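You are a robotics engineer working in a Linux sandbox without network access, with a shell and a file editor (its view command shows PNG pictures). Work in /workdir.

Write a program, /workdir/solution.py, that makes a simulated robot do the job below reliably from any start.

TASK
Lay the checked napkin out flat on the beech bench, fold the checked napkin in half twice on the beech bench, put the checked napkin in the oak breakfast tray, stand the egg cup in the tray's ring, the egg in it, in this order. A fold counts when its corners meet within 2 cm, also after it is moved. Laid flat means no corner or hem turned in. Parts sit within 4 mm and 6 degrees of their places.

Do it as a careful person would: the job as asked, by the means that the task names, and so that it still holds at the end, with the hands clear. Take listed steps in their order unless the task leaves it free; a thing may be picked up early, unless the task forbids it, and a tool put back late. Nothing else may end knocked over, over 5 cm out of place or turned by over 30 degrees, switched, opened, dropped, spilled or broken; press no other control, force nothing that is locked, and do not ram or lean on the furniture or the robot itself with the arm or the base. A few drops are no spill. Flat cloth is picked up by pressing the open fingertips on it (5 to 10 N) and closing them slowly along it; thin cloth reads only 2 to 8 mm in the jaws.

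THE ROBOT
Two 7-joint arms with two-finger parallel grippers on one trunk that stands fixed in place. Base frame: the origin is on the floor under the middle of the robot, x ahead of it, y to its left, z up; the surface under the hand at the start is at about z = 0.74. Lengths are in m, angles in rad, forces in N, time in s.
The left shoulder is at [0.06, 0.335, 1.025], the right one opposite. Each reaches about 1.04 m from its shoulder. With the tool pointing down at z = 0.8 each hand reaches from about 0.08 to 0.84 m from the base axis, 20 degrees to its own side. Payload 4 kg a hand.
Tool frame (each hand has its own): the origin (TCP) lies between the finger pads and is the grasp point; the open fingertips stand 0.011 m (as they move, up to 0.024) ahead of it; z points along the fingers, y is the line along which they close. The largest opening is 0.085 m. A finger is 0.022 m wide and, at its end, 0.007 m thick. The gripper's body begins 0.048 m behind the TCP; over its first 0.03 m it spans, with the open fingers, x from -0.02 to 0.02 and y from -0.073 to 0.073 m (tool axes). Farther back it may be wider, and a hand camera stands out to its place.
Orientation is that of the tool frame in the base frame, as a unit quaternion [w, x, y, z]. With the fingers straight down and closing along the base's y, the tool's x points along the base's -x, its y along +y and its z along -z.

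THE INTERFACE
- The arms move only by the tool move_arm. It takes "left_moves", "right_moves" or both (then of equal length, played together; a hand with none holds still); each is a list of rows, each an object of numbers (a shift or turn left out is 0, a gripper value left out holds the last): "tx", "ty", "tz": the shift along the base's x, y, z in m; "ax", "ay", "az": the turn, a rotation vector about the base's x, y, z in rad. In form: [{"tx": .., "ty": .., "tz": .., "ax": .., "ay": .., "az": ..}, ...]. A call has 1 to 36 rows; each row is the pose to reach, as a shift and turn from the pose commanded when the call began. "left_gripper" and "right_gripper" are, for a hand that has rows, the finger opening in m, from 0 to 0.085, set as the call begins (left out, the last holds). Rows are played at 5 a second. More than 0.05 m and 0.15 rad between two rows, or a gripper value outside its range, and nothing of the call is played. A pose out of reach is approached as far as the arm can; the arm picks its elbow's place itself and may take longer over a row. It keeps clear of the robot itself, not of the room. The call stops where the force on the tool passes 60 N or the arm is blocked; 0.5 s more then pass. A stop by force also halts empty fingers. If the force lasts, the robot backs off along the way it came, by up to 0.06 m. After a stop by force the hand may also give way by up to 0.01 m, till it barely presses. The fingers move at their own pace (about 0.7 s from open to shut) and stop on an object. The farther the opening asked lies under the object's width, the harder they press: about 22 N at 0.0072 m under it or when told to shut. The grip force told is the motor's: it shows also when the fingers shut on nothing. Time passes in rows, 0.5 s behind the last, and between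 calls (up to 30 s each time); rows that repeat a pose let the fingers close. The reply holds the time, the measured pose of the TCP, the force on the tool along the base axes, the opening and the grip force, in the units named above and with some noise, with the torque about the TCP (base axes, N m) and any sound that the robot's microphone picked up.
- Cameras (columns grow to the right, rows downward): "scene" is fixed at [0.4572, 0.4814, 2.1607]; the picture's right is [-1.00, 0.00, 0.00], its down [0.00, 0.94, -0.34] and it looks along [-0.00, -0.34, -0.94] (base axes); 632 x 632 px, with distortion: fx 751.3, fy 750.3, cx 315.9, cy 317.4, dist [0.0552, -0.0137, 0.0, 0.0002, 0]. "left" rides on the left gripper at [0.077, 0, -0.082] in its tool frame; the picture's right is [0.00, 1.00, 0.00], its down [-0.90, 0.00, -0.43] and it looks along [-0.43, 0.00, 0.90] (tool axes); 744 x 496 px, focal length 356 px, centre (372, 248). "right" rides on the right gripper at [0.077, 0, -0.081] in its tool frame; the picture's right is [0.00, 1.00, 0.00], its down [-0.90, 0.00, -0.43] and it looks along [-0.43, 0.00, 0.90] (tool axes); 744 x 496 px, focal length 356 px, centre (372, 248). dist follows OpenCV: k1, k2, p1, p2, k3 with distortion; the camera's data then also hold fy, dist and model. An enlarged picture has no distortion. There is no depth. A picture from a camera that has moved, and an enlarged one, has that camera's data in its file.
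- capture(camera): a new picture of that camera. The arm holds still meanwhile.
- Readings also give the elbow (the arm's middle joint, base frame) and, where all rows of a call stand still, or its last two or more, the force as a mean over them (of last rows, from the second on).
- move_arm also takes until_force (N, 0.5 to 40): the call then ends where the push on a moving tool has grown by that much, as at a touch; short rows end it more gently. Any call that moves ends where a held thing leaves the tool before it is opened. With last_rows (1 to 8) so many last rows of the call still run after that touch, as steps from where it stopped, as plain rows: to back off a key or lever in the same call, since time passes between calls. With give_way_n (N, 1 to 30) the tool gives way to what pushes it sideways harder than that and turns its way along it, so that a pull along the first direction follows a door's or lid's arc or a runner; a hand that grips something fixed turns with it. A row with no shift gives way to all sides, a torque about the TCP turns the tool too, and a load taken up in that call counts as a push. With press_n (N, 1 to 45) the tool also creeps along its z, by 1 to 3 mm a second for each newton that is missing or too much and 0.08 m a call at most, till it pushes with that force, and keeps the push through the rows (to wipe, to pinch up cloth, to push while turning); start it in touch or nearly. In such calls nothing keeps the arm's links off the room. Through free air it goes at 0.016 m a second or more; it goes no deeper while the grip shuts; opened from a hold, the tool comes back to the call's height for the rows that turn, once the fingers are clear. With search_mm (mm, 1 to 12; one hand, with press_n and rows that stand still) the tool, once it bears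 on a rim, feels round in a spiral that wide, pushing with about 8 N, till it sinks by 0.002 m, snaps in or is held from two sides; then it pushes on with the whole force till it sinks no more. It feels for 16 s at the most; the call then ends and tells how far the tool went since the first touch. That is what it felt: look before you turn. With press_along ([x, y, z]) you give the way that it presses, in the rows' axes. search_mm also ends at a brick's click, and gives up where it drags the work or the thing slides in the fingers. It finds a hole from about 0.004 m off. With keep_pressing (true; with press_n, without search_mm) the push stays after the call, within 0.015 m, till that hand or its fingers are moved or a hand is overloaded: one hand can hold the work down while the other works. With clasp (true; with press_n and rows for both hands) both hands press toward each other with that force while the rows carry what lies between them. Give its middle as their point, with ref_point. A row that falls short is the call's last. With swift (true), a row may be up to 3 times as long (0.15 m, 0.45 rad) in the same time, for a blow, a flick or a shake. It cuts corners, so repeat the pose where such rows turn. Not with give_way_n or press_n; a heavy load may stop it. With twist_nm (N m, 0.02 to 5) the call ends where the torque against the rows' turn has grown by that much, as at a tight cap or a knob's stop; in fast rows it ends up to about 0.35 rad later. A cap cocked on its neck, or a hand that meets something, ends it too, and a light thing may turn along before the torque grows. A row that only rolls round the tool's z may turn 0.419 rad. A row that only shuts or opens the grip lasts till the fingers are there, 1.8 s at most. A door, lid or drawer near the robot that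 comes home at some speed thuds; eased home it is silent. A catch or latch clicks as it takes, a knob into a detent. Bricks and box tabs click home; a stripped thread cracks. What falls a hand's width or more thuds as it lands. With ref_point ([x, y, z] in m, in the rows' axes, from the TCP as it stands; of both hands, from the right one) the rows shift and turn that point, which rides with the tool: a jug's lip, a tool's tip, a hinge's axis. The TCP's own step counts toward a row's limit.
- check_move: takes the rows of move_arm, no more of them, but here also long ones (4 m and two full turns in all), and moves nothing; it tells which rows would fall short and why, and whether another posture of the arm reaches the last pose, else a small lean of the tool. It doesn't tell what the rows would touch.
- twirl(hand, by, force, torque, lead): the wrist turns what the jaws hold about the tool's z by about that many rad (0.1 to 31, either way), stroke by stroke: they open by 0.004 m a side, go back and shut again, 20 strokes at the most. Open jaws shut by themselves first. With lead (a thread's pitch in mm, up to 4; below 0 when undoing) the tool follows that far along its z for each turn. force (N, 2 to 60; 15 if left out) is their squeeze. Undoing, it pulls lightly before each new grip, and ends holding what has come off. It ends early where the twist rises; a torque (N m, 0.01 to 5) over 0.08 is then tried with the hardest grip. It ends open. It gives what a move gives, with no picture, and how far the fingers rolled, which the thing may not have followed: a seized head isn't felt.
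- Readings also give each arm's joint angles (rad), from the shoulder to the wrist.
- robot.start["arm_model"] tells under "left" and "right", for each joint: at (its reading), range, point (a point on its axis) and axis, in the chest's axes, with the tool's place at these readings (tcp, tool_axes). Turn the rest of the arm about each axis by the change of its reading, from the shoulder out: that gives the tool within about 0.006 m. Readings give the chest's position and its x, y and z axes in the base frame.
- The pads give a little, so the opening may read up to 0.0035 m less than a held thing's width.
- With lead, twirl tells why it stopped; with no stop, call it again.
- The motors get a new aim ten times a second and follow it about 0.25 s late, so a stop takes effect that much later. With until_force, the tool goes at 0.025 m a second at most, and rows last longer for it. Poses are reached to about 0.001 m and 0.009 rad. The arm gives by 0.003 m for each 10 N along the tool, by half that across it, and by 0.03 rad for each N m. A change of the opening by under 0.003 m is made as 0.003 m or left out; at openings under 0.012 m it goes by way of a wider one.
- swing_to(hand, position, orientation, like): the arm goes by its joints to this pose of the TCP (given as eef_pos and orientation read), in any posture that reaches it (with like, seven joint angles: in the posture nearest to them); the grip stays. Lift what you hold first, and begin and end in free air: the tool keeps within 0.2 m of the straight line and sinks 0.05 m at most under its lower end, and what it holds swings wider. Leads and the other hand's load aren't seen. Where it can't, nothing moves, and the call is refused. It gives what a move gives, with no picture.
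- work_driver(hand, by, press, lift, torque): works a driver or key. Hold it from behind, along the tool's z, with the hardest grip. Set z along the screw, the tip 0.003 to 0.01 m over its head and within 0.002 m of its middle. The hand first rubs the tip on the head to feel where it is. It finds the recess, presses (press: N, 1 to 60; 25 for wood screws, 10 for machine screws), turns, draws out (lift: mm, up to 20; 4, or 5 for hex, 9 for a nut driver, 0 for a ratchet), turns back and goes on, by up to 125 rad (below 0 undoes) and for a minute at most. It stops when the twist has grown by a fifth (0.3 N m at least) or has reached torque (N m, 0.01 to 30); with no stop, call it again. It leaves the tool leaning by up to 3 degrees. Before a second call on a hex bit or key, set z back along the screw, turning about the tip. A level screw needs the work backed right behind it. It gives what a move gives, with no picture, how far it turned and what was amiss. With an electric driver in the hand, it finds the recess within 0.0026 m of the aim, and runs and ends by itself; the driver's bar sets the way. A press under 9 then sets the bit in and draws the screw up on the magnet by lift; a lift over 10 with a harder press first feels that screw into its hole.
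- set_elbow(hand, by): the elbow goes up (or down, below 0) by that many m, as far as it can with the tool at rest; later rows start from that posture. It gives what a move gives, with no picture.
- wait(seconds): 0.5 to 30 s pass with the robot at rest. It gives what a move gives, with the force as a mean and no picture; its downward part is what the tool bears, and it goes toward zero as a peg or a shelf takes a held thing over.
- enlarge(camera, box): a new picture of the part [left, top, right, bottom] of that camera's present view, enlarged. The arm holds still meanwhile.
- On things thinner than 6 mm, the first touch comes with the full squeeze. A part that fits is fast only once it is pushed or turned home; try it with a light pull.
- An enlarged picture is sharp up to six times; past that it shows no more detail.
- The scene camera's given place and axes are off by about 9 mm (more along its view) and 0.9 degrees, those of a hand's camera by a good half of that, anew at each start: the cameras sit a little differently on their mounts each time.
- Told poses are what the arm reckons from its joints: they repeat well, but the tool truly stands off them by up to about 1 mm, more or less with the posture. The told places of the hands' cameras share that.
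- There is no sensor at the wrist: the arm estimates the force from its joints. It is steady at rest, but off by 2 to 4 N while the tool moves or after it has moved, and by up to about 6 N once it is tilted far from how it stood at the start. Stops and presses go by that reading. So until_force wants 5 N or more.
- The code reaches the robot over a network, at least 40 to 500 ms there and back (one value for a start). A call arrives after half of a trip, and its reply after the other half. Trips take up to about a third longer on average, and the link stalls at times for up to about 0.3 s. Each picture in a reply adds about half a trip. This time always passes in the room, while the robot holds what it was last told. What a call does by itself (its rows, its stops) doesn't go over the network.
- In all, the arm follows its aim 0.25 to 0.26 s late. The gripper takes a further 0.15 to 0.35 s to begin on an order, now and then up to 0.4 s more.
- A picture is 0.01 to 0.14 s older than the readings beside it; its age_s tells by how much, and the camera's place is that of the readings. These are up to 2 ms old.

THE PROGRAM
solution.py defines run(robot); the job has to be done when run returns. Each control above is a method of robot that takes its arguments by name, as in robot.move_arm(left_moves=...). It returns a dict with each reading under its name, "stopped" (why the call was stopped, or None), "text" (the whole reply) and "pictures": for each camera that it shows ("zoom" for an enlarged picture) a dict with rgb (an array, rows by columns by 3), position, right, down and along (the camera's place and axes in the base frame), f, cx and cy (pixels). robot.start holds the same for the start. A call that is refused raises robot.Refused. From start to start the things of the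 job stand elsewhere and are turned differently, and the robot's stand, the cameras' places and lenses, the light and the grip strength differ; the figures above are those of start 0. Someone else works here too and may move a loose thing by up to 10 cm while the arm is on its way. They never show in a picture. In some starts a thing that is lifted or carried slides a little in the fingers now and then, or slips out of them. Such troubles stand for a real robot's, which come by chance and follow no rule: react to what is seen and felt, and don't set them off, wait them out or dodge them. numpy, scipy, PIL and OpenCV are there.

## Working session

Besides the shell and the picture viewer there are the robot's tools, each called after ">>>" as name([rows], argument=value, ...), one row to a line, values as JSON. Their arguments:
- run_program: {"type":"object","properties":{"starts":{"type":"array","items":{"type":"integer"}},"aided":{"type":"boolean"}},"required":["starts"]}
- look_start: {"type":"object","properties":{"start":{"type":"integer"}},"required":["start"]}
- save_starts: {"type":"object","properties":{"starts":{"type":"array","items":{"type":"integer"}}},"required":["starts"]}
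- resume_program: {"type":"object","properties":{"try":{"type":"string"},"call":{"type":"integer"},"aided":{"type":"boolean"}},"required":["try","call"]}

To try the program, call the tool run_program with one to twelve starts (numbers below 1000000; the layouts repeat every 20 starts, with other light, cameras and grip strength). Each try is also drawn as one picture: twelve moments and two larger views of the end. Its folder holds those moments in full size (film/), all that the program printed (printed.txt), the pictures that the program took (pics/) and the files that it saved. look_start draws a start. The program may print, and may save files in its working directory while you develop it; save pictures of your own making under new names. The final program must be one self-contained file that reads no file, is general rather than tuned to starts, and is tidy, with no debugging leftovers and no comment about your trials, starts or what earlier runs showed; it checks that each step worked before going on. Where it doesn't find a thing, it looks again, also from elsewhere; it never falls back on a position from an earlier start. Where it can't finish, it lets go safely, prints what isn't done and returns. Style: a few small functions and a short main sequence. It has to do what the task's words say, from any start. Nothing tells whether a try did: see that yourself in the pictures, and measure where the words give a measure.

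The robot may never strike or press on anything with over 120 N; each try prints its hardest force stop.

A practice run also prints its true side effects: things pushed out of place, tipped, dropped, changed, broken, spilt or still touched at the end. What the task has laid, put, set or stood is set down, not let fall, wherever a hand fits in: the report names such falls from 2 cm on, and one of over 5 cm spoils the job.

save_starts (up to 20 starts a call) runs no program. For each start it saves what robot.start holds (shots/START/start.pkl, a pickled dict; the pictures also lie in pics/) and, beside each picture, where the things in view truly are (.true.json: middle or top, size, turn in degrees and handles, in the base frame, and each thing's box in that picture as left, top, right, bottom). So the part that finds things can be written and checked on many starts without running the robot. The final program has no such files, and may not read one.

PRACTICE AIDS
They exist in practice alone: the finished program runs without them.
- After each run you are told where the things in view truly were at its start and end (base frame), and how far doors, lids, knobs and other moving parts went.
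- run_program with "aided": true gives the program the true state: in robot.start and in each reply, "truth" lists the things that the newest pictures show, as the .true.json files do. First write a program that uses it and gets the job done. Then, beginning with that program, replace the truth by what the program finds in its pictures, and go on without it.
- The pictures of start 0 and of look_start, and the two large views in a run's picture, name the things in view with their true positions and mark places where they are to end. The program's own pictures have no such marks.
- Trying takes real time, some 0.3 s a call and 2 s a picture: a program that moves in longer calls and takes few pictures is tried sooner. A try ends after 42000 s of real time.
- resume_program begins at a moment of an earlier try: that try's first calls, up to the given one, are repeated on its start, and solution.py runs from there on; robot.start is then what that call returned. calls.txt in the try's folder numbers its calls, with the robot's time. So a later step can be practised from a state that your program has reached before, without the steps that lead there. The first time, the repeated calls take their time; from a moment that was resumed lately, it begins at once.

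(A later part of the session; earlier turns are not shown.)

```bash
cd /workdir; cat dev/p3_napkin.py
```

```text
# ---------------------------------------------------------------- the bench

def locate(arms, name, size, step, guess, hand):
    """Find the tray or the board, looking from other places where the first picture doesn't show it well."""
    seen = Frame(np.array(guess), 0.0, 0.0)
    for shift in ((0, 0), None, (0, 0.2), (0, -0.2), (0.2, 0), (0, 0.45), (0, -0.45)):
        xy = seen.xy if shift is None else np.add(guess, shift)
        seen = find_rectangle(arms.look_at(xy, 0.44, hand), size, xy, 0.42, step)
        if seen.match > 0.6:
            return seen
    raise Trouble(f'the {name} is not in sight')


class Site:
    """The tray, the board, and the free place between them where the napkin is spread."""

    def __init__(self, arms):
        self.tray = locate(arms, 'tray', TRAY, 0.07, (0.45, 0.36), 'left')
        self.board = locate(arms, 'egg board', BOARD, -0.05, (0.42, -0.26), 'right')
        tray, board = rectangle(TRAY, self.tray), rectangle(BOARD, self.board)
        self.y = (tray[:, 1].min() - RIM + board[:, 1].max()) / 2
        self.near = max(0.31, tray[:, 0].min() - 0.03)
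        self.middle = np.array([self.near + NAPKIN / 2, self.y])
        self.past_board = board[:, 0].max()

    def room(self, xy):
        """The least distance from a point to the tray and the board."""
        return min(-cv2.pointPolygonTest(rectangle(size, frame).astype(np.float32), tuple(map(float, xy)), True)
                   for size, frame in ((TRAY + 2 * RIM, self.tray), (BOARD, self.board)))

    def napkin_place(self):
        return self.tray.xy + 0.038 * unit(self.tray.turn)


# ---------------------------------------------------------------- handling cloth

# Ways of laying down what two hands hold: distance still to go, height, and lean of the fingers along the way.
TRIANGLE = [(0.34, 0.356, 0), (0.32, 0.296, 0), (0.05, 0.036, 0), (0, 0.012, 0)]
CURTAIN = [(0.45, 0.4, -0.75), (0.445, 0.37, -0.75), (0.36, 0.325, -0.6), (0.09, 0.065, -0.1), (0.02, 0.016, 0), (0, 0.005, 0)]
HALVES = [(0.27, 0.206, 0), (0.27, 0.176, 0), (0.18, 0.141, -0.1), (0.085, 0.086, -0.2), (0.005, 0.016, -0.4), (0, 0.006, -0.4)]


def survey(arms, site, guess, height=0.46):
    """The whole napkin, in one picture if it can be had."""
    cloth = None
    for xy in (guess, None, site.middle, site.middle + (0.15, -0.35), site.tray.xy):
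        if xy is None and cloth is None:
            continue
        pic = arms.look_at(cloth.centre if xy is None else xy, height)
        wide = see_napkin(pic, site.middle, 0.7, 0.003)
        cloth = wide and see_napkin(pic, wide.centre, 0.36)
        if cloth and (cloth.whole or xy is None):
            return cloth
        height = 0.48
    if cloth is None:
        raise Trouble('the napkin is not in sight')
    return cloth


def spot(hand, xy, heading, period=2 * np.pi):
    """A pose just over the cloth, with both fingertips equally high."""
    heading = easy(hand, xy, heading, period)
    return leaned(hand, pose(xy, 0.004, heading), unit(heading))


def can_pinch(site, hand, p):
    tips = p[:2] + np.outer([-0.027, 0.027], left_of(unit(p[3])))
    return reaches(hand, p) and norm(p[4:]) < 0.5 and min(map(site.room, tips)) > 0.018


def close_look(arms, spots):
    """Bring the open hands over their spots; gives the napkin as each of them sees it from there."""
    arms.travel({h: raised(spots[h], 0.11) if h in spots else arms.aim[h] for h in HANDS})
    views = {h: see_napkin(arms.look(h), p[:2], 0.13) for h, p in spots.items()}
    if not all(views.values()):
        raise Trouble('the napkin is not where it was')
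    return views


def same_tip(view, tip):
    found = view.tip_near(tip.xy, 0.025)
    if found is None:
        raise Trouble('a corner is not where it was')
    return found


def pinch(arms, spots, opening):
    """Press the open fingertips on the cloth, shut them slowly and lift a little."""
    arms.go({h: [raised(p, 0.03), p] for h, p in spots.items()}, opening)
    arms.still(spots, 4, press_n=9)
    for share in (2 / 3, 1 / 3, 0):
        arms.still(spots, 1, share * opening, press_n=9)
    arms.lift(spots, 0.03, 0.0, 0.015)
    if not all(map(arms.holds, spots)):
        raise Trouble('a pinch took no cloth')


def drape(arms, end, way, path, span=None):
    """Lift what both hands hold, turn it across `way`, and lay it down so that the held edge comes to `end`."""
    start = dict(arms.aim)
    line, middle = start['left'][:2] - start['right'][:2], (start['left'][:2] + start['right'][:2]) / 2
    turn = wrap(bearing(way) + np.pi / 2 - bearing(line), 0, np.pi)
    top = end - path[0][0] * way
    steps = [(middle + s * (top - middle), 0.03 + s ** 0.5 * (path[0][1] - 0.03), s * path[0][2], s) for s in (0.1, 0.4, 0.7)]
    steps += [(end - ahead * way, height, lean, 1) for ahead, height, lean in path]

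    def poses(hand):
        for xy, height, lean, share in steps:
            out = SIDE[hand] * unit(bearing(line) + share * turn)
            half = (norm(line) + share * ((span or norm(line)) - norm(line))) / 2
            yield pose(xy + half * out, height, start[hand][3] + share * turn, lean * way - max(0, 0.3 - 3 * half) * out)
    arms.go({h: list(poses(h))[:4] for h in HANDS}, step=0.04, rest=3)
    if not all(map(arms.holds, HANDS)):
        raise Trouble('the napkin slipped')
    arms.go({h: list(poses(h))[4:] for h in HANDS}, step=0.03)
    release(arms, HANDS)


def release(arms, hands):
    arms.still(hands, 1, 0.04)
    arms.lift(hands, 0.05)


def set_down(arms, site):
    """Bring whatever the hands still hold of the napkin down to the free place, and let go."""
    holding = [h for h in HANDS if arms.holds(h)]
    idle = [h for h in HANDS if h not in holding]
    if idle:
        arms.lift(idle, 0.05, OPEN)
        arms.travel({h: parked(h) for h in idle})
    if holding and max(arms.aim[h][2] for h in holding) < BENCH + 0.045:
        arms.go({h: pose(arms.aim[h], 0.012, arms.aim[h][3], arms.aim[h][4:]) for h in holding})
    elif holding:
        shift = site.middle - np.mean([arms.aim[h][:2] for h in holding], 0)
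        arms.go({h: [raised(arms.aim[h], 0.06), pose(arms.aim[h][:2] + shift, arms.aim[h][2] - BENCH + 0.06, arms.aim[h][3]),
                     pose(arms.aim[h][:2] + shift + (0.1, 0), 0.03, arms.aim[h][3])] for h in holding})
    if holding:
        release(arms, holding)


# ---------------------------------------------------------------- spreading the napkin

def corner_spot(tip):
    inward = along(tip.back + tip.ahead)
    return spot('right', tip.xy + 0.037 * inward, bearing(inward), np.pi), bearing(-inward)


def open_out(arms, site, cloth):
    """Hang the napkin by a corner, draw it out on the bench, take it near its tail too, and lay it out as a triangle."""
    tips = [t for t in cloth.tips if can_pinch(site, 'right', corner_spot(t)[0])]
    if not tips:
        return fetch(arms, site, cloth)
    tip = max(tips, key=lambda t: cloth.promise(t) - 2 * norm(t.xy - site.middle))
    arms.travel({'left': parked('left')})
    p, outward = corner_spot(same_tip(close_look(arms, {'right': corner_spot(tip)[0]})['right'], tip))
    pinch(arms, {'right': p}, 0.045)
    heading = min((-np.pi / 2, np.pi / 2), key=lambda a: abs(wrap(a + np.pi / 2 - p[3] + outward)))
    x, y = site.past_board + 0.145, min(site.y + 0.115, 0.1)
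    arms.go({'right': [raised(p, 0.16), pose((x, y), 0.5, heading, (0.4, 0.45))]}, rest=2)
    arms.go({'right': [pose((x, y - 0.06), 0.43, heading, (0.3, 0.35)), pose((x + 0.02, y - 0.5), 0.06, heading)]}, step=0.04)
    pinch(arms, {'left': tail_spot(arms, (x - 0.03, y - 0.08))}, 0.05)
    span = norm(arms.aim['left'][:2] - arms.aim['right'][:2]) - 0.005
    drape(arms, np.array([site.near + 0.37, site.y - 0.115]), unit(0), TRIANGLE, span)


def tail_spot(arms, near):
    """A spot on the far edge of the drawn-out napkin, a hand's width from its tail."""
    arms.travel({'left': above(near, 0.32)})
    view = see_napkin(arms.look('left'), near, 0.25)
    if view is None or not arms.holds('right'):
        raise Trouble('the napkin slipped')
    i = np.argmax(norm(view.edge - arms.aim['right'][:2])) - 105
    edge = view.piece(i - 20, i + 21)
    way = along(edge[-1] - edge[0])
    return spot('left', edge.mean(0) + 0.003 * left_of(way), bearing(way), np.pi)


def fetch(arms, site, cloth):
    """Draw the napkin by its body to the free place, where its corners can be had."""
    inside = cloth.top.xy(np.argwhere(shrink(cloth.mask, 15))[::200])
    options = [(h, spot(h, xy, 0, np.pi)) for h in HANDS for xy in inside]
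    options = [(h, p) for h, p in options if can_pinch(site, h, p)]
    if not options:
        raise Trouble('the napkin is out of reach')
    hand, p = max(options, key=lambda o: site.room(o[1][:2]) - 2 * norm(o[1][:2] - cloth.centre) - norm(o[1][4:]))
    arms.travel({h: raised(p, 0.11) if h == hand else parked(h) for h in HANDS})
    arms.go({hand: p}, 0.06, until_force=8)
    pinch(arms, {hand: arms.aim[hand]}, 0.06)
    arms.lift([hand], 0.25, step=0.045)
    set_down(arms, site)


def hem_spots(a, b):
    """For each hand a corner of the hem from a to b, and the spot where its jaws shut across the hem there."""
    ends = [(a, a.ahead, left_of(a.ahead)), (b, b.back, -left_of(b.back))]
    ends.sort(key=lambda end: -end[0].xy[1])
    return {h: (c, spot(h, c.xy + 0.02 * side + 0.005 * inward, bearing(side))) for h, (c, side, inward) in zip(HANDS, ends)}


def best_hem(site, cloth):
    hems = [(a, b) for a, b in cloth.hems() if all(can_pinch(site, h, p) for h, (_, p) in hem_spots(a, b).items())]
    return max(hems, key=lambda hem: min(hem[0].match, hem[1].match) + 0.3 * abs(along(hem[1].xy - hem[0].xy)[1]), default=None)


def hang_flat(arms, site, a, b):
    """Lift the napkin by two neighbouring corners and lay it down like a curtain."""
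    ends = hem_spots(a, b)
    views = close_look(arms, {h: p for h, (_, p) in ends.items()})
    closer = {c.index: same_tip(views[h], c) for h, (c, _) in ends.items()}
    pinch(arms, {h: p for h, (_, p) in hem_spots(closer[a.index], closer[b.index]).items()}, 0.045)
    way = np.array([np.sign(b.xy[1] - a.xy[1]), 0])
    drape(arms, site.middle + (NAPKIN / 2 - 0.005) * way, way, CURTAIN, NAPKIN - 0.043)


def smoothing_strokes(site, cloth):
    """For a napkin that lies nearly flat: strokes that draw its two worst corners out to where they belong."""
    tips = cloth.four_tips()
    if not tips or cloth.area < 0.88 * NAPKIN ** 2:
        return None
    a, b, c, d = max((tips, tips[2:] + tips[:2]), key=lambda t: t[2].match + t[3].match + 20 * norm(t[2].xy - t[3].xy))
    if min(c.match, d.match) < 0.62 or norm(c.xy - d.xy) < 0.96 * NAPKIN or min(a.match, b.match) < 0.0:
        return None
    way = along(d.xy - c.xy)
    strokes = {}
    for hand, (tip, mate, inward) in zip(HANDS, sorted([(a, d, -way), (b, c, way)], key=lambda t: -t[0].xy[1])):
        start = tip.xy + 0.014 * (inward - left_of(way))
        end = mate.xy + (NAPKIN - 0.011) * left_of(way) + 0.011 * inward
        strokes[hand] = [spot(hand, xy, bearing(way), np.pi) for xy in (start, end)]
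        if norm(end - start) > 0.06 or min(site.room(start), site.room(end)) < 0.014:
            return None
    return strokes


def smooth(arms, strokes):
    arms.travel({h: raised(s[0], 0.03) for h, s in strokes.items()}, 0.0)
    arms.go({h: s[0] for h, s in strokes.items()})
    arms.still(strokes, 3, press_n=4)
    arms.go({h: arms.aim[h] + np.r_[(s[1] - s[0])[:2], 0, 0, 0, 0] for h, s in strokes.items()}, step=0.01, press_n=4)
    arms.lift(strokes, 0.05)


def lies_flat(cloth):
    tips = cloth.four_tips()
    if not tips or min(t.match for t in tips) < 0.55:
        return False
    xy = np.array([t.xy for t in tips])
    return (abs(norm(xy - np.roll(xy, 1, 0)) / NAPKIN - 1).max() < 0.03 and abs(norm(xy[0] - xy[2]) - norm(xy[1] - xy[3])) < 0.014
            and min(cloth.hem_match(a, b) for a, b in zip(tips, tips[1:] + tips[:1])) > 0.3)


def spread(arms, site, guess):
    """Work on the napkin until it lies flat."""
    strokes_left = 2
    for _ in range(14):
        cloth = survey(arms, site, guess)
        if lies_flat(cloth):
            return cloth
        strokes, hem, guess = strokes_left and smoothing_strokes(site, cloth), best_hem(site, cloth), site.middle
        strokes_left = strokes_left - 1 if strokes else 2
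        try:
            if strokes:
                smooth(arms, strokes)
            elif hem:
                hang_flat(arms, site, *hem)
            else:
                open_out(arms, site, cloth)
        except Trouble as trouble:
            print('spreading:', trouble)
            set_down(arms, site)
    raise Trouble('the napkin would not lie flat')


# ---------------------------------------------------------------- folding the napkin

def pinch_middles(arms, cloth, edges, inset, opening):
    """Pinch two opposite edges on the line between the stripes that halves them, the jaws shutting along the edges."""
    plans = {}
    for hand, (a, b) in edges.items():
        way = along(b.xy - a.xy)
        middle = (a.xy + b.xy) / 2 + inset * left_of(way)
        red = cloth.stripe_phase(middle, way, left_of(way))
        plans[hand] = middle, way, red
    side = np.sign(plans['left'][2] - plans['right'][2])
    spots = {h: spot(h, middle, bearing(-left_of(way))) for h, (middle, way, _) in plans.items()}
    apart = max(0, 0.3 - 1.5 * norm(spots['left'][:2] - spots['right'][:2]))
    spots = {h: p - [0, 0, 0, 0, *(apart * unit(p[3]))] for h, p in spots.items()}
    for hand, view in close_look(arms, spots).items():
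        middle, way, red = plans[hand]
        red += view.stripe_phase(middle + red * way, way, left_of(way))
        middle = middle + (red - SIDE[hand] * side * CHECK / 4) * way
        edge = view.edge[norm(view.edge - middle) < inset + 0.012]
        if not len(edge):
            raise Trouble('an edge is not where it was')
        spots[hand][:2] = middle + (inset + np.median((edge - middle) @ left_of(way))) * left_of(way)
    pinch(arms, spots, opening)


def fold_once(arms, site, cloth):
    near_left, near_right, far_right, far_left = cloth.four_tips()
    pinch_middles(arms, cloth, {'left': (far_left, near_left), 'right': (near_right, far_right)}, 0.016, 0.05)
    end = np.array([site.napkin_place()[0] + NAPKIN / 4, site.y])
    drape(arms, end, unit(0), HALVES)
    return survey(arms, site, end - (NAPKIN / 4, 0), 0.28)


def fold_again(arms, site, cloth):
    near_left, near_right, far_right, far_left = cloth.four_tips()
    pinch_middles(arms, cloth, {'left': (far_right, far_left), 'right': (near_left, near_right)}, 0.016, 0.055)
    end = np.array([site.napkin_place()[0], min(site.y + 0.16, 0.24)])
    drape(arms, end, unit(np.pi / 2), HALVES)
    return survey(arms, site, end - (0, NAPKIN / 4), 0.22)
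```

```bash
cd /workdir; cat dev/log.py; echo ------; cat dev/x3.py; echo ------; cat dev/x2.py; echo -----; cat dev/x1.py; echo ----; cat dev/sv.py; echo ----; cat dev/mock.py
```

```text
# ================= DEV
import time, json, pickle, traceback
class Logged:
    def __init__(s, robot, limit=400):
        s.r = robot; s.start = robot.start; s.Refused = robot.Refused; s.n = 0; s.t0 = time.time(); s.log = open('log.txt', 'w'); s.limit = limit
        s.truth = {t['name'] + ('' if 'centre' in t else ' top'): t for t in robot.start.get('truth') or []}; s.t = robot.start['time_s']; s.tb = s.t
    def __getattr__(s, name):
        def call(**k):
            if s.t - s.tb > s.limit: raise SystemError('time limit')
            r = getattr(s.r, name)(**k); s.n += 1; s.t = r.get('time_s') or s.t
            extra = [l for l in r['text'].split('\n') if not l.startswith(('left_', 'right_', 'chest', 'time_s', 'left joints', 'right joints', 'stopped in'))]
            fr = [f.name for f in traceback.extract_stack()[:-1] if f.filename.endswith('solution.py') and f.name not in ('play', 'run', 'wrapped')]
            args = {a: (len(v) if isinstance(v, list) and a.endswith('moves') else v) for a, v in k.items()}
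            s.log.write(f"[{s.n}] {'>'.join(fr[-3:])} t={s.t} real={time.time()-s.t0:.0f} {args} {(r.get('stopped') or '')[:90]} " + ' | '.join(f"{h[0]} {r[h+'_eef_pos']} F{r[h+'_contact_force']} o{r[h+'_opening']} g{r[h+'_grip_force']} q7 {r[h+'_joint angles'][6]}" for h in HANDS if h+'_eef_pos' in r) + str(extra if 'left_eef_pos' in r and extra else '') + '\n')
            if 'left_eef_pos' in r and (extra or r.get('stopped')): print(f'  [{s.n}]', fr[-3:], r.get('stopped'), extra)
            for t in r.get('truth') or []:
                key = t['name'] + ('' if 'centre' in t else ' top'); old = s.truth.get(key); s.truth[key] = t
                if t['name'] == 'checked napkin': s.log.write(f"      NAPKIN {(np.array(t['own_corners'])*1000).round().astype(int).tolist()} {t['lies_open']} {t['top_z']}\n")
                elif old and 'centre' in t and norm(np.subtract(old['centre'], t['centre'])) > 0.003: print(f'  [{s.n}] MOVED', key, old['centre'], t['centre'], t.get('tilt'))
            s.log.flush()
            return r
        return call
    def nap(s, tag=''):
        t = s.truth.get('checked napkin')
        if not t: print(f'[{s.n}] t={s.t}', tag); return
        K = np.array(t['own_corners']); D = norm(K[:, None] - K)
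        sides = (norm(K - np.roll(K, 1, 0)) * 1000).round().astype(int).tolist()
        print(f'[{s.n}] t={s.t}', tag, (K * 1000).round().astype(int).tolist(), 'sides', sides, f'max {D.max()*1000:.0f}', t['lies_open'], t['top_z'])

def traced(name, after=None):
    f = globals()[name]
    def wrapped(*a, **k):
        if not after: R.nap('> ' + name)
        out = f(*a, **k)
        if after: after(out)
        return out
    globals()[name] = wrapped

def describe(c):
    tips = c.four_tips(); s = f'   seen whole={c.whole} area={c.area/NAPKIN**2:.3f} tips={[((t.xy*1000).round().astype(int).tolist(), round(float(t.match),2)) for t in (tips or c.tips)]}'
    if tips:
        xy = np.array([t.xy for t in tips]); s += f' sides={(norm(xy-np.roll(xy,-1,0))*1000).round().astype(int).tolist()} hems={[round(float(c.hem_match(a,b)),2) for a,b in zip(tips,tips[1:]+tips[:1])]}'
    R.nap('survey'); print(s)

def begin(robot, limit=400):
    global R, START
    import os
    R = Logged(robot, limit); START = int(os.getcwd().split('start')[-1]) if 'start' in os.getcwd() else 0
    traced('survey', describe)
    for n in ('open_out', 'hang_flat', 'smooth', 'fetch', 'set_down', 'fold_once', 'fold_again'): traced(n)
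    return R

def slot():
    import os
    for k in range(200):
        try: os.mkdir(f'/workdir/dev/lock/{k}'); return k
        except FileExistsError: pass

def resumed(robot, tray, board, limit=400):
    begin(robot, limit)
    r = R.wait(seconds=0.5)
    R.start = dict(r, pictures={h: R.capture(camera=h)['pictures'][h] for h in HANDS})
    site = Site.__new__(Site); it = iter([Frame(np.array(f[:2]), f[2], 1) for f in (tray, board)])
    globals()['locate'], keep = (lambda *a: next(it)), locate
    arms = Arms(R); site.__init__(arms); globals()['locate'] = keep
    return arms, site

def K():
    return np.array(R.truth['checked napkin']['own_corners'])

def rel(tag, arms=None):
    k = K(); m = k.mean(0)
    print(f'[{R.n}] t={R.t}', tag, (m * 1000).round().astype(int).tolist(), ((k - m) * 1000).round().astype(int).tolist(), f'max {norm(k[:, None] - k).max()*1000:.0f}', R.truth['checked napkin']['lies_open'], R.truth['checked napkin']['top_z'], [arms.opening(h) for h in HANDS] if arms else '')

def zoom(hands=HANDS):
    for h in hands: R.enlarge(camera=h, box=[252, 190, 492, 380])
------

def closed_corner(cloth):
    box = cv2.boxPoints(cv2.minAreaRect(cloth.edge.astype(np.float32))); c = box.mean(0)
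    d = along(box[np.argmax(box.sum(1))] - c)
    return cloth.edge[np.argmax(cloth.edge @ d)], d

def side_view(arms, x=0.45):
    arms.travel({'right': pose((x, -0.2), 0.2, -np.pi / 2, (0, 0.9))})

def snap(tag, arms):
    R.capture(camera='right'); R.capture(camera='left'); rel(tag, arms)

def run(robot):
    arms, site = resumed(robot, (0.403, 0.373, -0.007), (0.309, -0.287, -0.147)); k = slot() - 4
    cloth = see_napkin(arms.look('left'), (0.44, 0.07), 0.2); O, d = closed_corner(cloth); print(k, O, d); rel('before'); h = 'left'
    side_view(arms)
    if k in (0, 2):
        bite, o, tilt = 0.032, 0.042, 0.1
        p = pose(O - (bite - o / 2) * d, 0.003, easy(h, O, bearing(d) + np.pi / 2, np.pi), -tilt * d)
        arms.travel({h: raised(p, 0.11)}, o); arms.go({h: [raised(p, 0.03), p]}); arms.still([h], 4, press_n=8); zoom([h])
        for o2 in (0.028, 0.014, 0):
            arms.play({h: [arms.aim[h] - np.r_[s * (o - o2) / 2 * d, 0, 0, 0, 0] for s in (0.5, 1)]}, o2, press_n=8); o = o2; zoom([h]); rel(o2, arms)
    if k == 1:
        p = pose(O - 0.014 * d, 0.003, easy(h, O, bearing(d), np.pi)); o = 0.056
        arms.travel({h: raised(p, 0.11)}, o); arms.go({h: [raised(p, 0.03), p]}); arms.still([h], 4, press_n=8); zoom([h])
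        for o2 in (0.036, 0.018, 0): arms.still([h], 1, o2, press_n=8); zoom([h]); rel(o2, arms)
    g = arms.aim[h][:2]; at = lambda xy, z, lean=0: pose(xy, z, p[3], lean * d)
    arms.go({h: [at(g, 0.03), at(g - 0.03 * d, 0.11)]}, step=0.025); snap('lift', arms)
    arms.go({h: [at(g - 0.12 * d, 0.22), at(g - 0.2 * d, 0.3)]}, step=0.03, rest=3); snap('hang', arms)
    d = unit(np.pi / 4 + site.tray.turn); end = site.napkin_place() + 0.11 * d
    arms.go({h: [at(end - 0.27 * d, 0.3), at(end - 0.27 * d, 0.26)]}, step=0.03, rest=2); snap('over', arms)
    arms.go({h: [at(end - 0.2 * d, 0.2), at(end - 0.1 * d, 0.12)]}, step=0.025); snap('half', arms)
    arms.go({h: [at(end - 0.01 * d, 0.03), at(end, 0.016)]}, step=0.025); snap('laid', arms)
    release(arms, [h])
    survey(arms, site, site.napkin_place(), 0.24); rel('tray')
------

def middles(arms, cloth):
    nl, nr, fr, fl = cloth.four_tips(); out = {}
    for h, (a, b) in {'left': (fr, fl), 'right': (nl, nr)}.items():
        way = along(b.xy - a.xy); m = (a.xy + b.xy) / 2
        edge = cloth.edge[norm(cloth.edge - m) < 0.025]
        out[h] = m + np.median((edge - m) @ left_of(way)) * left_of(way), left_of(way)
    return out

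def tell(tag, arms, K0):
    zoom(); print(tag, ((K() - K0)[:, :2] * 1000).round().astype(int).tolist(), [(arms.opening(h), arms.reply[h + '_eef_pos'][2], arms.reply[h + '_contact_force'][2], arms.reply[h + '_moment'][:2]) for h in HANDS])

def across(arms, edges, bite, gap, tilt, ops, follow, press):
    o = bite + gap
    spots = {h: pose(xy + (bite - o / 2) * n, 0.003, easy(h, xy, np.pi / 2, np.pi), tilt * n) for h, (xy, n) in edges.items()}
    arms.travel({h: raised(p, 0.11) for h, p in spots.items()}, o)
    arms.go({h: [raised(p, 0.03), p] for h, p in spots.items()}); K0 = K()
    arms.still(spots, 4, press_n=press); tell('press', arms, K0)
    for o2 in ops:
        d = follow * (o - o2) / 2
        arms.play({h: [arms.aim[h] + np.r_[s * d * edges[h][1], 0, 0, 0, 0] for s in (0.5, 1)] for h in spots}, o2, press_n=press); o = o2
        tell(o2, arms, K0)
    arms.lift(spots, 0.03, 0.0, 0.015); tell('up', arms, K0)

def along_pinch(arms, edges, inset, ops, rise, last, press, roll=0.06):
    spots = {h: pose(xy + inset * n, 0.003, easy(h, xy, bearing(-n)), roll * n) for h, (xy, n) in edges.items()}
    arms.travel({h: raised(p, 0.11) for h, p in spots.items()}, ops[0])
    arms.go({h: [raised(p, 0.03), raised(p, -0.006)] for h, p in spots.items()}); K0 = K()
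    arms.still(spots, 4, press_n=press)
    for o in ops[1:]: arms.still(spots, 1, o, press_n=press); tell(o, arms, K0)
    if rise: arms.lift(spots, rise); tell('rise', arms, K0)
    for o in last: arms.still(spots, 1, o); tell(o, arms, K0)
    arms.lift(spots, 0.03, None, 0.015); tell('up', arms, K0)

def run(robot):
    arms, site = resumed(robot, (0.403, 0.373, -0.007), (0.309, -0.287, -0.147)); k = slot()
    cloth = see_napkin(arms.look('left'), (0.46, 0.03), 0.3)
    if cloth.area > 0.1:
        global pinch
        plain = pinch
        pinch = lambda a, spots, o: plain(a, {h: p - [0.005, 0, 0, 0, 0, 0] for h, p in spots.items()}, o)
        cloth = fold_once(arms, site, cloth); pinch = plain; rel('fold 1')
    edges = middles(arms, cloth); print(k, edges)
    Arms.holds = lambda s, h: s.opening(h) > 0.0007
    span = None
    if k == 2: across(arms, edges, 0.034, 0.008, 0.14, (0.03, 0.018, 0.008, 0.0), 1, 8); span = norm(arms.aim['left'][:2] - arms.aim['right'][:2]) + 0.01
    if k == 3: along_pinch(arms, edges, 0.010, (0.055, 0.037, 0.018, 0.0), 0.0, (), 8, 0.14)
    if k == 0: across(arms, edges, 0.034, 0.008, 0.08, (0.032, 0.022, 0.012), 1, 8)
    if k == 1: along_pinch(arms, edges, 0.014, (0.084, 0.055, 0.032), 0.006, (0.018, 0.005), 8)
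    drape(arms, np.array([site.napkin_place()[0], site.y + 0.16]), unit(np.pi / 2), HALVES, span)
    survey(arms, site, np.array([0.44, 0.1]), 0.22); rel('fold 2')
-----

def pinch_unloaded(arms, spots, opening):
    arms.go({h: [raised(p, 0.03), raised(p, -0.008)] for h, p in spots.items()}, 0.084)
    arms.still(spots, 4, press_n=9)
    for op in (0.055, 0.03, 0.015): arms.still(spots, 1, op, press_n=9)
    arms.lift(spots, 0.006); arms.still(spots, 1, 0.0)
    arms.lift(spots, 0.03, 0.0, 0.015)

def carry(arms, site, cloth, v):
    near_left, near_right, far_right, far_left = cloth.four_tips()
    way = along(near_left.xy - far_left.xy); out = -left_of(way)
    middle = (far_left.xy + near_left.xy) / 2 - 0.006 * out
    ahead = left_of(unit(site.tray.turn)); end = site.napkin_place() + (NAPKIN / 4 - 0.003) * ahead
    if v == 2:
        spots = {'left': spot('left', far_left.xy + 0.008 * way - 0.008 * out, bearing(out)), 'right': spot('right', near_left.xy - 0.008 * way - 0.008 * out, bearing(out))}
        arms.travel({h: raised(p, 0.11) for h, p in spots.items()}, 0.045)
        pinch(arms, spots, 0.045); arms.look('left'); R.nap('pinched')
        d = end - middle; a = dict(arms.aim)
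        def at(back, height): return {h: pose(a[h][:2] + d - back * ahead, height, a[h][3], (0, 0)) for h in HANDS}
        way = [at(norm(d) - 0.03, 0.1), at(0.1, 0.1), at(0.02, 0.03), at(0, 0.014)]
        arms.go({h: [w[h] for w in way] for h in HANDS}, step=0.025); arms.look('left'); R.nap('laid')
        release(arms, HANDS); return
    opening, height = {0: (0.05, 0.06), 1: (0.07, 0.12), 3: (0.05, 0.22)}[v]
    p = spot('left', middle, bearing(out))
    arms.travel({'left': raised(p, 0.11), 'right': parked('right')}); arms.look('left')
    pinch(arms, {'left': p}, opening); arms.look('left'); R.nap('pinched')
    arms.go({'left': [pose(middle + 0.03 * ahead, height, p[3]), pose((middle + end) / 2 - 0.03 * ahead, height, p[3])]}, step=0.025); R.capture(camera='scene'); R.nap('mid')
    arms.go({'left': ([pose(end - height * ahead, height, p[3])] if v != 3 else [pose(end - 0.1 * ahead, 0.11, p[3])]) + [pose(end - 0.01 * ahead, 0.025, p[3]), pose(end, 0.014, p[3])]}, step=0.025)
    arms.look('left'); R.nap('laid')
    arms.still(['left'], 3, press_n=4)
    for share in (0.5, 1): arms.still(['left'], 1, share * opening, press_n=4)
    arms.lift(['left'], 0.05)

def run(robot):
    global pinch
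    arms = Arms(begin(robot, 300)); site = Site(arms); print('site', site.tray, site.board, site.y, site.near)
    f2, v = {0: 'a2', 1: 'a0', 2: 'b2', 3: 'b1', 4: 'b0', 5: 'a1', 7: 'b3', 9: 'a2', 12: 'b0', 14: 'a3', 17: 'a0', 19: 'b1'}[START]; print('variant', f2, v)
    try:
        cloth = spread(arms, site, np.array([0.6, site.y - 0.3]))
        cloth = fold_once(arms, site, cloth)
        plain = pinch
        if f2 == 'b': pinch = pinch_unloaded
        cloth = fold_again(arms, site, cloth)
        pinch = plain
        carry(arms, site, cloth, int(v))
        survey(arms, site, site.napkin_place(), 0.24)
    except (Trouble, SystemError) as e: print('END', e)
----
"""sv.py cols half kind runs... : draw the pictures taken by function `kind` in these runs"""
import sys,re; sys.path.insert(0,'/workdir/dev')
from t1 import *
def shots(run,kind):
    fs=[f for f in sorted(glob.glob(f'/workdir/runs/{run}/pics/*.png')) if '/000_' not in f]
    L=open(f'/workdir/runs/{run}/log.txt').read().split('\n'); out=[]
    ms=[(re.match(r"\[(\d+)\] (\S*) .*'camera': '(\w+)'",l),i) for i,l in enumerate(L)]; ms=[(m,i) for m,i in ms if m]
    for (m,i),f in zip(ms,fs):
        if re.search(kind,m[2]): out.append((f,int(m[1]),np.array(eval(L[i+1].split('NAPKIN ')[1].split(']]')[0]+']]'))/1000 if 'NAPKIN' in L[i+1] else None))
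    return out
if __name__=='__main__':
    cols,half,kind=int(sys.argv[1]),float(sys.argv[2]),sys.argv[3]; ims=[]; sl=eval('slice(%s)'%os.environ.get('N','99')); SZ=int(os.environ.get('SZ',300))
    for run in sys.argv[4:]:
        for f,n,K in shots(run,kind)[sl]:
            if 'scene' in f: continue
            p=cal(f); c=see_napkin(p,centre_of(p),half)
            if not c: continue
            im=draw(c,f"{run.replace('_start','s')} [{n}] {f[-12:-4]}",SZ)
            if K is not None:
                for j,k in enumerate(K): cv2.putText(im,str(j),tuple(int(SZ*(1-v/(2*half)))+d for v,d in zip((k[:2]-c.top.origin)[::-1],(-3,4))),0,0.4,(0,255,0),1)
            ims.append(im)
    save(ims,'/tmp/a.png',cols)
----
import sys, pickle, json, numpy as np, cv2, os, time
from scipy.spatial.transform import Rotation as Rot
sys.path.insert(0,'/workdir'); import solution as S
class Mock:
    class Refused(Exception): pass
    def __init__(s,k):
        s.start=pickle.load(open(f'/workdir/shots/{k}/start.pkl','rb')); s.T={t['name']+('' if 'centre' in t else ' top'):t for t in json.load(open(f'/workdir/shots/{k}/pics/000_scene.true.json'))['things']}
        s.bx,s.by,_=s.T['beech bench top']['top']; s.t=0.0
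        s.p={h:np.array(s.start[h+'_eef_pos']) for h in S.HANDS}; s.R={h:Rot.from_quat(np.roll(s.start[h+'_orientation'],-1)) for h in S.HANDS}
        s.g={h:0.085 for h in S.HANDS}; s.held={h:False for h in S.HANDS}
        s.head={h:(-np.pi if s.start[h+'_joint angles'][6]*S.SIDE[h]>0 else np.pi) for h in S.HANDS}
        s.state=0; s.set(np.array([s.bx-0.13,s.by-0.42]),-np.pi/2,[(0,0),(0.12,0),(0.16,0.2),(0,0.15)]); s.n=0
    def set(s,o,a,poly): s.o,s.a,s.poly=np.array(o),a,np.array(poly,float)
    def reply(s):
        r={'time_s':round(s.t,1),'stopped':None,'text':'time_s'}
        for h in S.HANDS:
            z=s.R[h].apply([0,0,1]); w=s.p[h]-0.31*z; el=(w+S.shoulder(h))/2+[0,0,0.2]
            r.update({h+'_eef_pos':s.p[h].round(4).tolist(),h+'_orientation':np.roll(s.R[h].as_quat(),1).tolist(),h+'_elbow':el.tolist(),h+'_opening':0.002 if s.held[h] else s.g[h],h+'_grip_force':0,h+'_contact_force':[0,0,0],
                      h+'_joint angles':[0,0,-0.5,0,0,0,round(float(S.SIDE[h]*(S.bearing(w-el)-s.head[h])),2)]})
        return r
    def swing_to(s,hand,position,orientation,like):
        s.p[hand]=np.array(position); s.R[hand]=Rot.from_quat(np.roll(orientation,-1)); s.head[hand]=0; s.t+=12; return s.reply()
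    def move_arm(s,**k):
        was=dict(s.held)
        for h in S.HANDS:
            if h+'_moves' not in k: continue
            rows=np.array([[0]*6]+[[r[a] for a in ('tx','ty','tz','ax','ay','az')] for r in k[h+'_moves']]); assert len(rows)<=37
            assert np.linalg.norm(np.diff(rows[:,:3],axis=0),axis=1).max()<=0.05,'long row'
            Rs=Rot.from_rotvec(rows[:,3:]); d=(Rs[1:]*Rs[:-1].inv()); assert d.magnitude().max()<=0.15,'long turn'
            if h+'_gripper' in k:
                g=k[h+'_gripper']; s.held[h]=g==0 and (s.held[h] or s.p[h][2]<0.785 and s.g[h]>0); s.g[h]=g
            for row,R in zip(rows,Rs):
                w=s.p[h]+row[:3]-0.31*(R*s.R[h]).apply([0,0,1]); dist=np.linalg.norm(w-S.shoulder(h))
                if not 0.22<dist<0.73: print('!! reach',h,(s.p[h]+row[:3]).round(3),round(dist,3))
            s.p[h]=s.p[h]+rows[-1,:3]; s.R[h]=Rs[-1]*s.R[h]; s.head[h]+=d.as_rotvec()[:,2].sum(); n=len(rows)
            if 'press_n' in k: s.p[h][2]=0.764
            q7=s.reply()[h+'_joint angles'][6]
            if abs(q7)>2.8: print('!! q7',h,q7)
        s.t+=0.2*n+0.4+(4 if 'press_n' in k and 0 in (k.get('left_gripper'),k.get('right_gripper')) else 0); m=(s.p['left']+s.p['right'])[:2]/2
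        if s.state==0 and s.held['right'] and s.p['right'][2]>1.2: s.state=1
        if s.state==1 and s.p['right'][2]<0.85: s.state=2; s.set(s.p['right'][:2]+[-0.03,0.47],-3*np.pi/4,[(0,0),(0.25,0.05),(0.33,0.36),(0,0.2)])
        if all(was.values()) and not any(s.held.values()):
            s.state+=1
            if s.state==3: s.set(m+[-0.28,-0.03],-0.65,[(0,0),(0.38,0),(0.1,0.38),(0,0.38)])
            if s.state==4: s.set(m+[0.375,0.19],np.pi,[(0,0),(0.36,0),(0.362,0.37),(0,0.38)])
            if s.state==5: s.set(m+[-0.19,-0.19],0,[(0,0),(0.19,0),(0.19,0.38),(0,0.38)])
            if s.state==6: s.set(m+[-0.095,-0.19],0,[(0,0),(0.19,0),(0.19,0.19),(0,0.19)])
        if s.state==4 and k.get('press_n')==4: s.poly=np.array([(0,0),(0.38,0),(0.38,0.38),(0,0.38)])
        if s.state>=6 and was['left'] and not s.held['left'] and s.p['left'][1]>s.by+0.1: s.set([s.bx-0.142-0.095,s.p['left'][1]-0.19],0,[(0,0),(0.19,0),(0.19,0.19),(0,0.19)])
        return s.reply()
    def capture(s,camera):
        if camera=='scene': return {'text':'','pictures':{}}
        R=s.R[camera]; A=R.apply([[0,1,0],[-0.9026,0,-0.4305],[-0.4305,0,0.9026]]); o=s.p[camera]+R.apply([0.077,0,-0.0815])
        v,u=np.mgrid[:496,:744]+0.5; d=A[2]+((u-372)/356)[...,None]*A[0]+((v-248)/356)[...,None]*A[1]
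        at=lambda z:(o+d*((z-o[2])/d[...,2:]))[...,:2]
        im=np.zeros((496,744,3))+(165,112,70); q=at(0.762)-[s.bx-0.18,s.by+0.18]; e=np.maximum(abs(q[...,0])-0.16,abs(q[...,1])-0.122)
        im[e<0.008]=(150,100,70); im[e<0]=(70,45,25); im[e<-0.006]=(140,95,65)
        b=s.T.get('egg board',{'centre':[s.bx-0.28,s.by-0.48]}); q=at(0.75)-b['centre'][:2]; im[(abs(q[...,0])<0.055)&(abs(q[...,1])<0.1)]=(205,160,100)
        q=at(0.742)-s.o; U,V=q@S.unit(s.a),q@S.unit(s.a+np.pi/2); ins=np.ones(U.shape,bool)
        for a,b in zip(s.poly,np.roll(s.poly,-1,0)): ins&=(b[0]-a[0])*(V-a[1])-(b[1]-a[1])*(U-a[0])>0
        k=((U+0.005)%0.03<0.015).astype(int)+((V+0.005)%0.03<0.015); im[ins]=np.array([(175,160,145),(165,115,103),(155,52,47)])[k][ins]
        im=cv2.GaussianBlur(im,(0,0),0.7)+np.random.randn(496,744,3)*2; s.n+=1; im=im.clip(0,255).astype(np.uint8); cv2.imwrite(f'/tmp/mock/{s.n:02d}.png',im[...,::-1])
        return {'text':'','pictures':{camera:dict(rgb=im,position=o,right=A[0],down=A[1],along=A[2],f=356.,cx=372.,cy=248.)}}
S.mount_error=lambda *a:np.zeros(6)
k=int(sys.argv[1]); os.makedirs(f'/tmp/mock/start{k}',exist_ok=True); os.chdir(f'/tmp/mock/start{k}'); t=time.time(); S.run(Mock(k)); print('real',round(time.time()-t))
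```

```bash
cd /workdir; cat dev/t1.py; ls runs | tail -30; N=1,3 SZ=260 python3 dev/sv.py 6 0.36 'survey' $(ls runs | grep '^027')
```

```text
import sys; sys.path.insert(0,'/workdir/dev')
from p1_vision import *; from ld import *
import pickle, os
def to_base_of(pic):
    A=axes(pic); ty=A[0]; tx=-0.9026*A[1]-0.4305*A[2]; tz=np.cross(tx,ty)
    T=np.array([tx,ty,tz]); o=pic['position']-np.array([0.077,0,-0.0815])@T
    return lambda p: o+p@T
FIX={}
def fix_of(run,h):
    if (run,h) not in FIX:
        p=load(f'{run}/pics/000_{h}.png'); FIX[run,h]=mount_error(p,to_base_of(p))
    return FIX[run,h]
def cal(f,run=None):
    p=load(f); h='left' if 'left' in f.split('/')[-1] else 'right'; tb=to_base_of(p)
    p=remounted(p,fix_of(run or f.split('/pics')[0],h)); p['free']=past_fingers(p,tb); return p
def centre_of(p):
    c=p['position'][:2]+p['along'][:2]*(0.74-p['position'][2])/p['along'][2]
    t=Top(p,c,0.5,res=0.002); m=napkin_mask(t)
    if m is None: return c
    ij=np.argwhere(m); return t.xy((ij.min(0)+ij.max(0))/2)
def draw(c,label,size=380):
    t=c.top; im=(t.rgb*(0.45+0.55*t.seen[...,None])).astype(np.uint8); P=lambda xy: tuple(((xy-t.origin)/t.res)[::-1].round().astype(int).tolist())
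    im=np.ascontiguousarray(im); cv2.polylines(im,[np.array([P(e) for e in c.edge])],True,(0,255,255),1)
    for a,b in c.hems(): cv2.line(im,P(a.xy),P(b.xy),(0,0,255),1)
    im=np.ascontiguousarray(im[::-1,::-1]); n=len(im); k=size/n; im=cv2.resize(im,(size,size),interpolation=cv2.INTER_AREA); Q=lambda xy: tuple(int(k*(n-1-v)) for v in P(xy))
    for k_ in c.tips: cv2.circle(im,Q(k_.xy),4,(0,255,0) if k_.match>0.62 else (255,0,255),1); cv2.putText(im,f'{k_.match:.2f}',Q(k_.xy),0,0.4,(255,255,255),1)
    for a,b in c.hems(): cv2.putText(im,f'h{c.hem_match(a,b):.2f} {norm(a.xy-b.xy)*1000:.0f}',Q((a.xy+b.xy)/2+[0,0.04]),0,0.4,(255,255,0),1)
    cv2.putText(im,label,(3,12),0,0.42,(255,255,0),1); return im
if __name__=='__main__':
    ims=[]
    for f in sys.argv[3:]:
        p=cal(f); c=see_napkin(p,centre_of(p),float(sys.argv[2]))
        if c: ims.append(draw(c,f.replace('/pics','')[5:-4]))
    save(ims,'/tmp/a.png',int(sys.argv[1]))
016_start14
017_start14
018_start14
019_start14
020_start14
021_start14
022_start14
023_start14
024_start14
025_start14
026_start14
027_start0
027_start1
027_start12
027_start14
027_start17
027_start19
027_start2
027_start3
027_start4
027_start5
027_start7
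027_start9
028_start14
029_start14
030_start14
031_start14
032_start14
033_start14
034_start14
```

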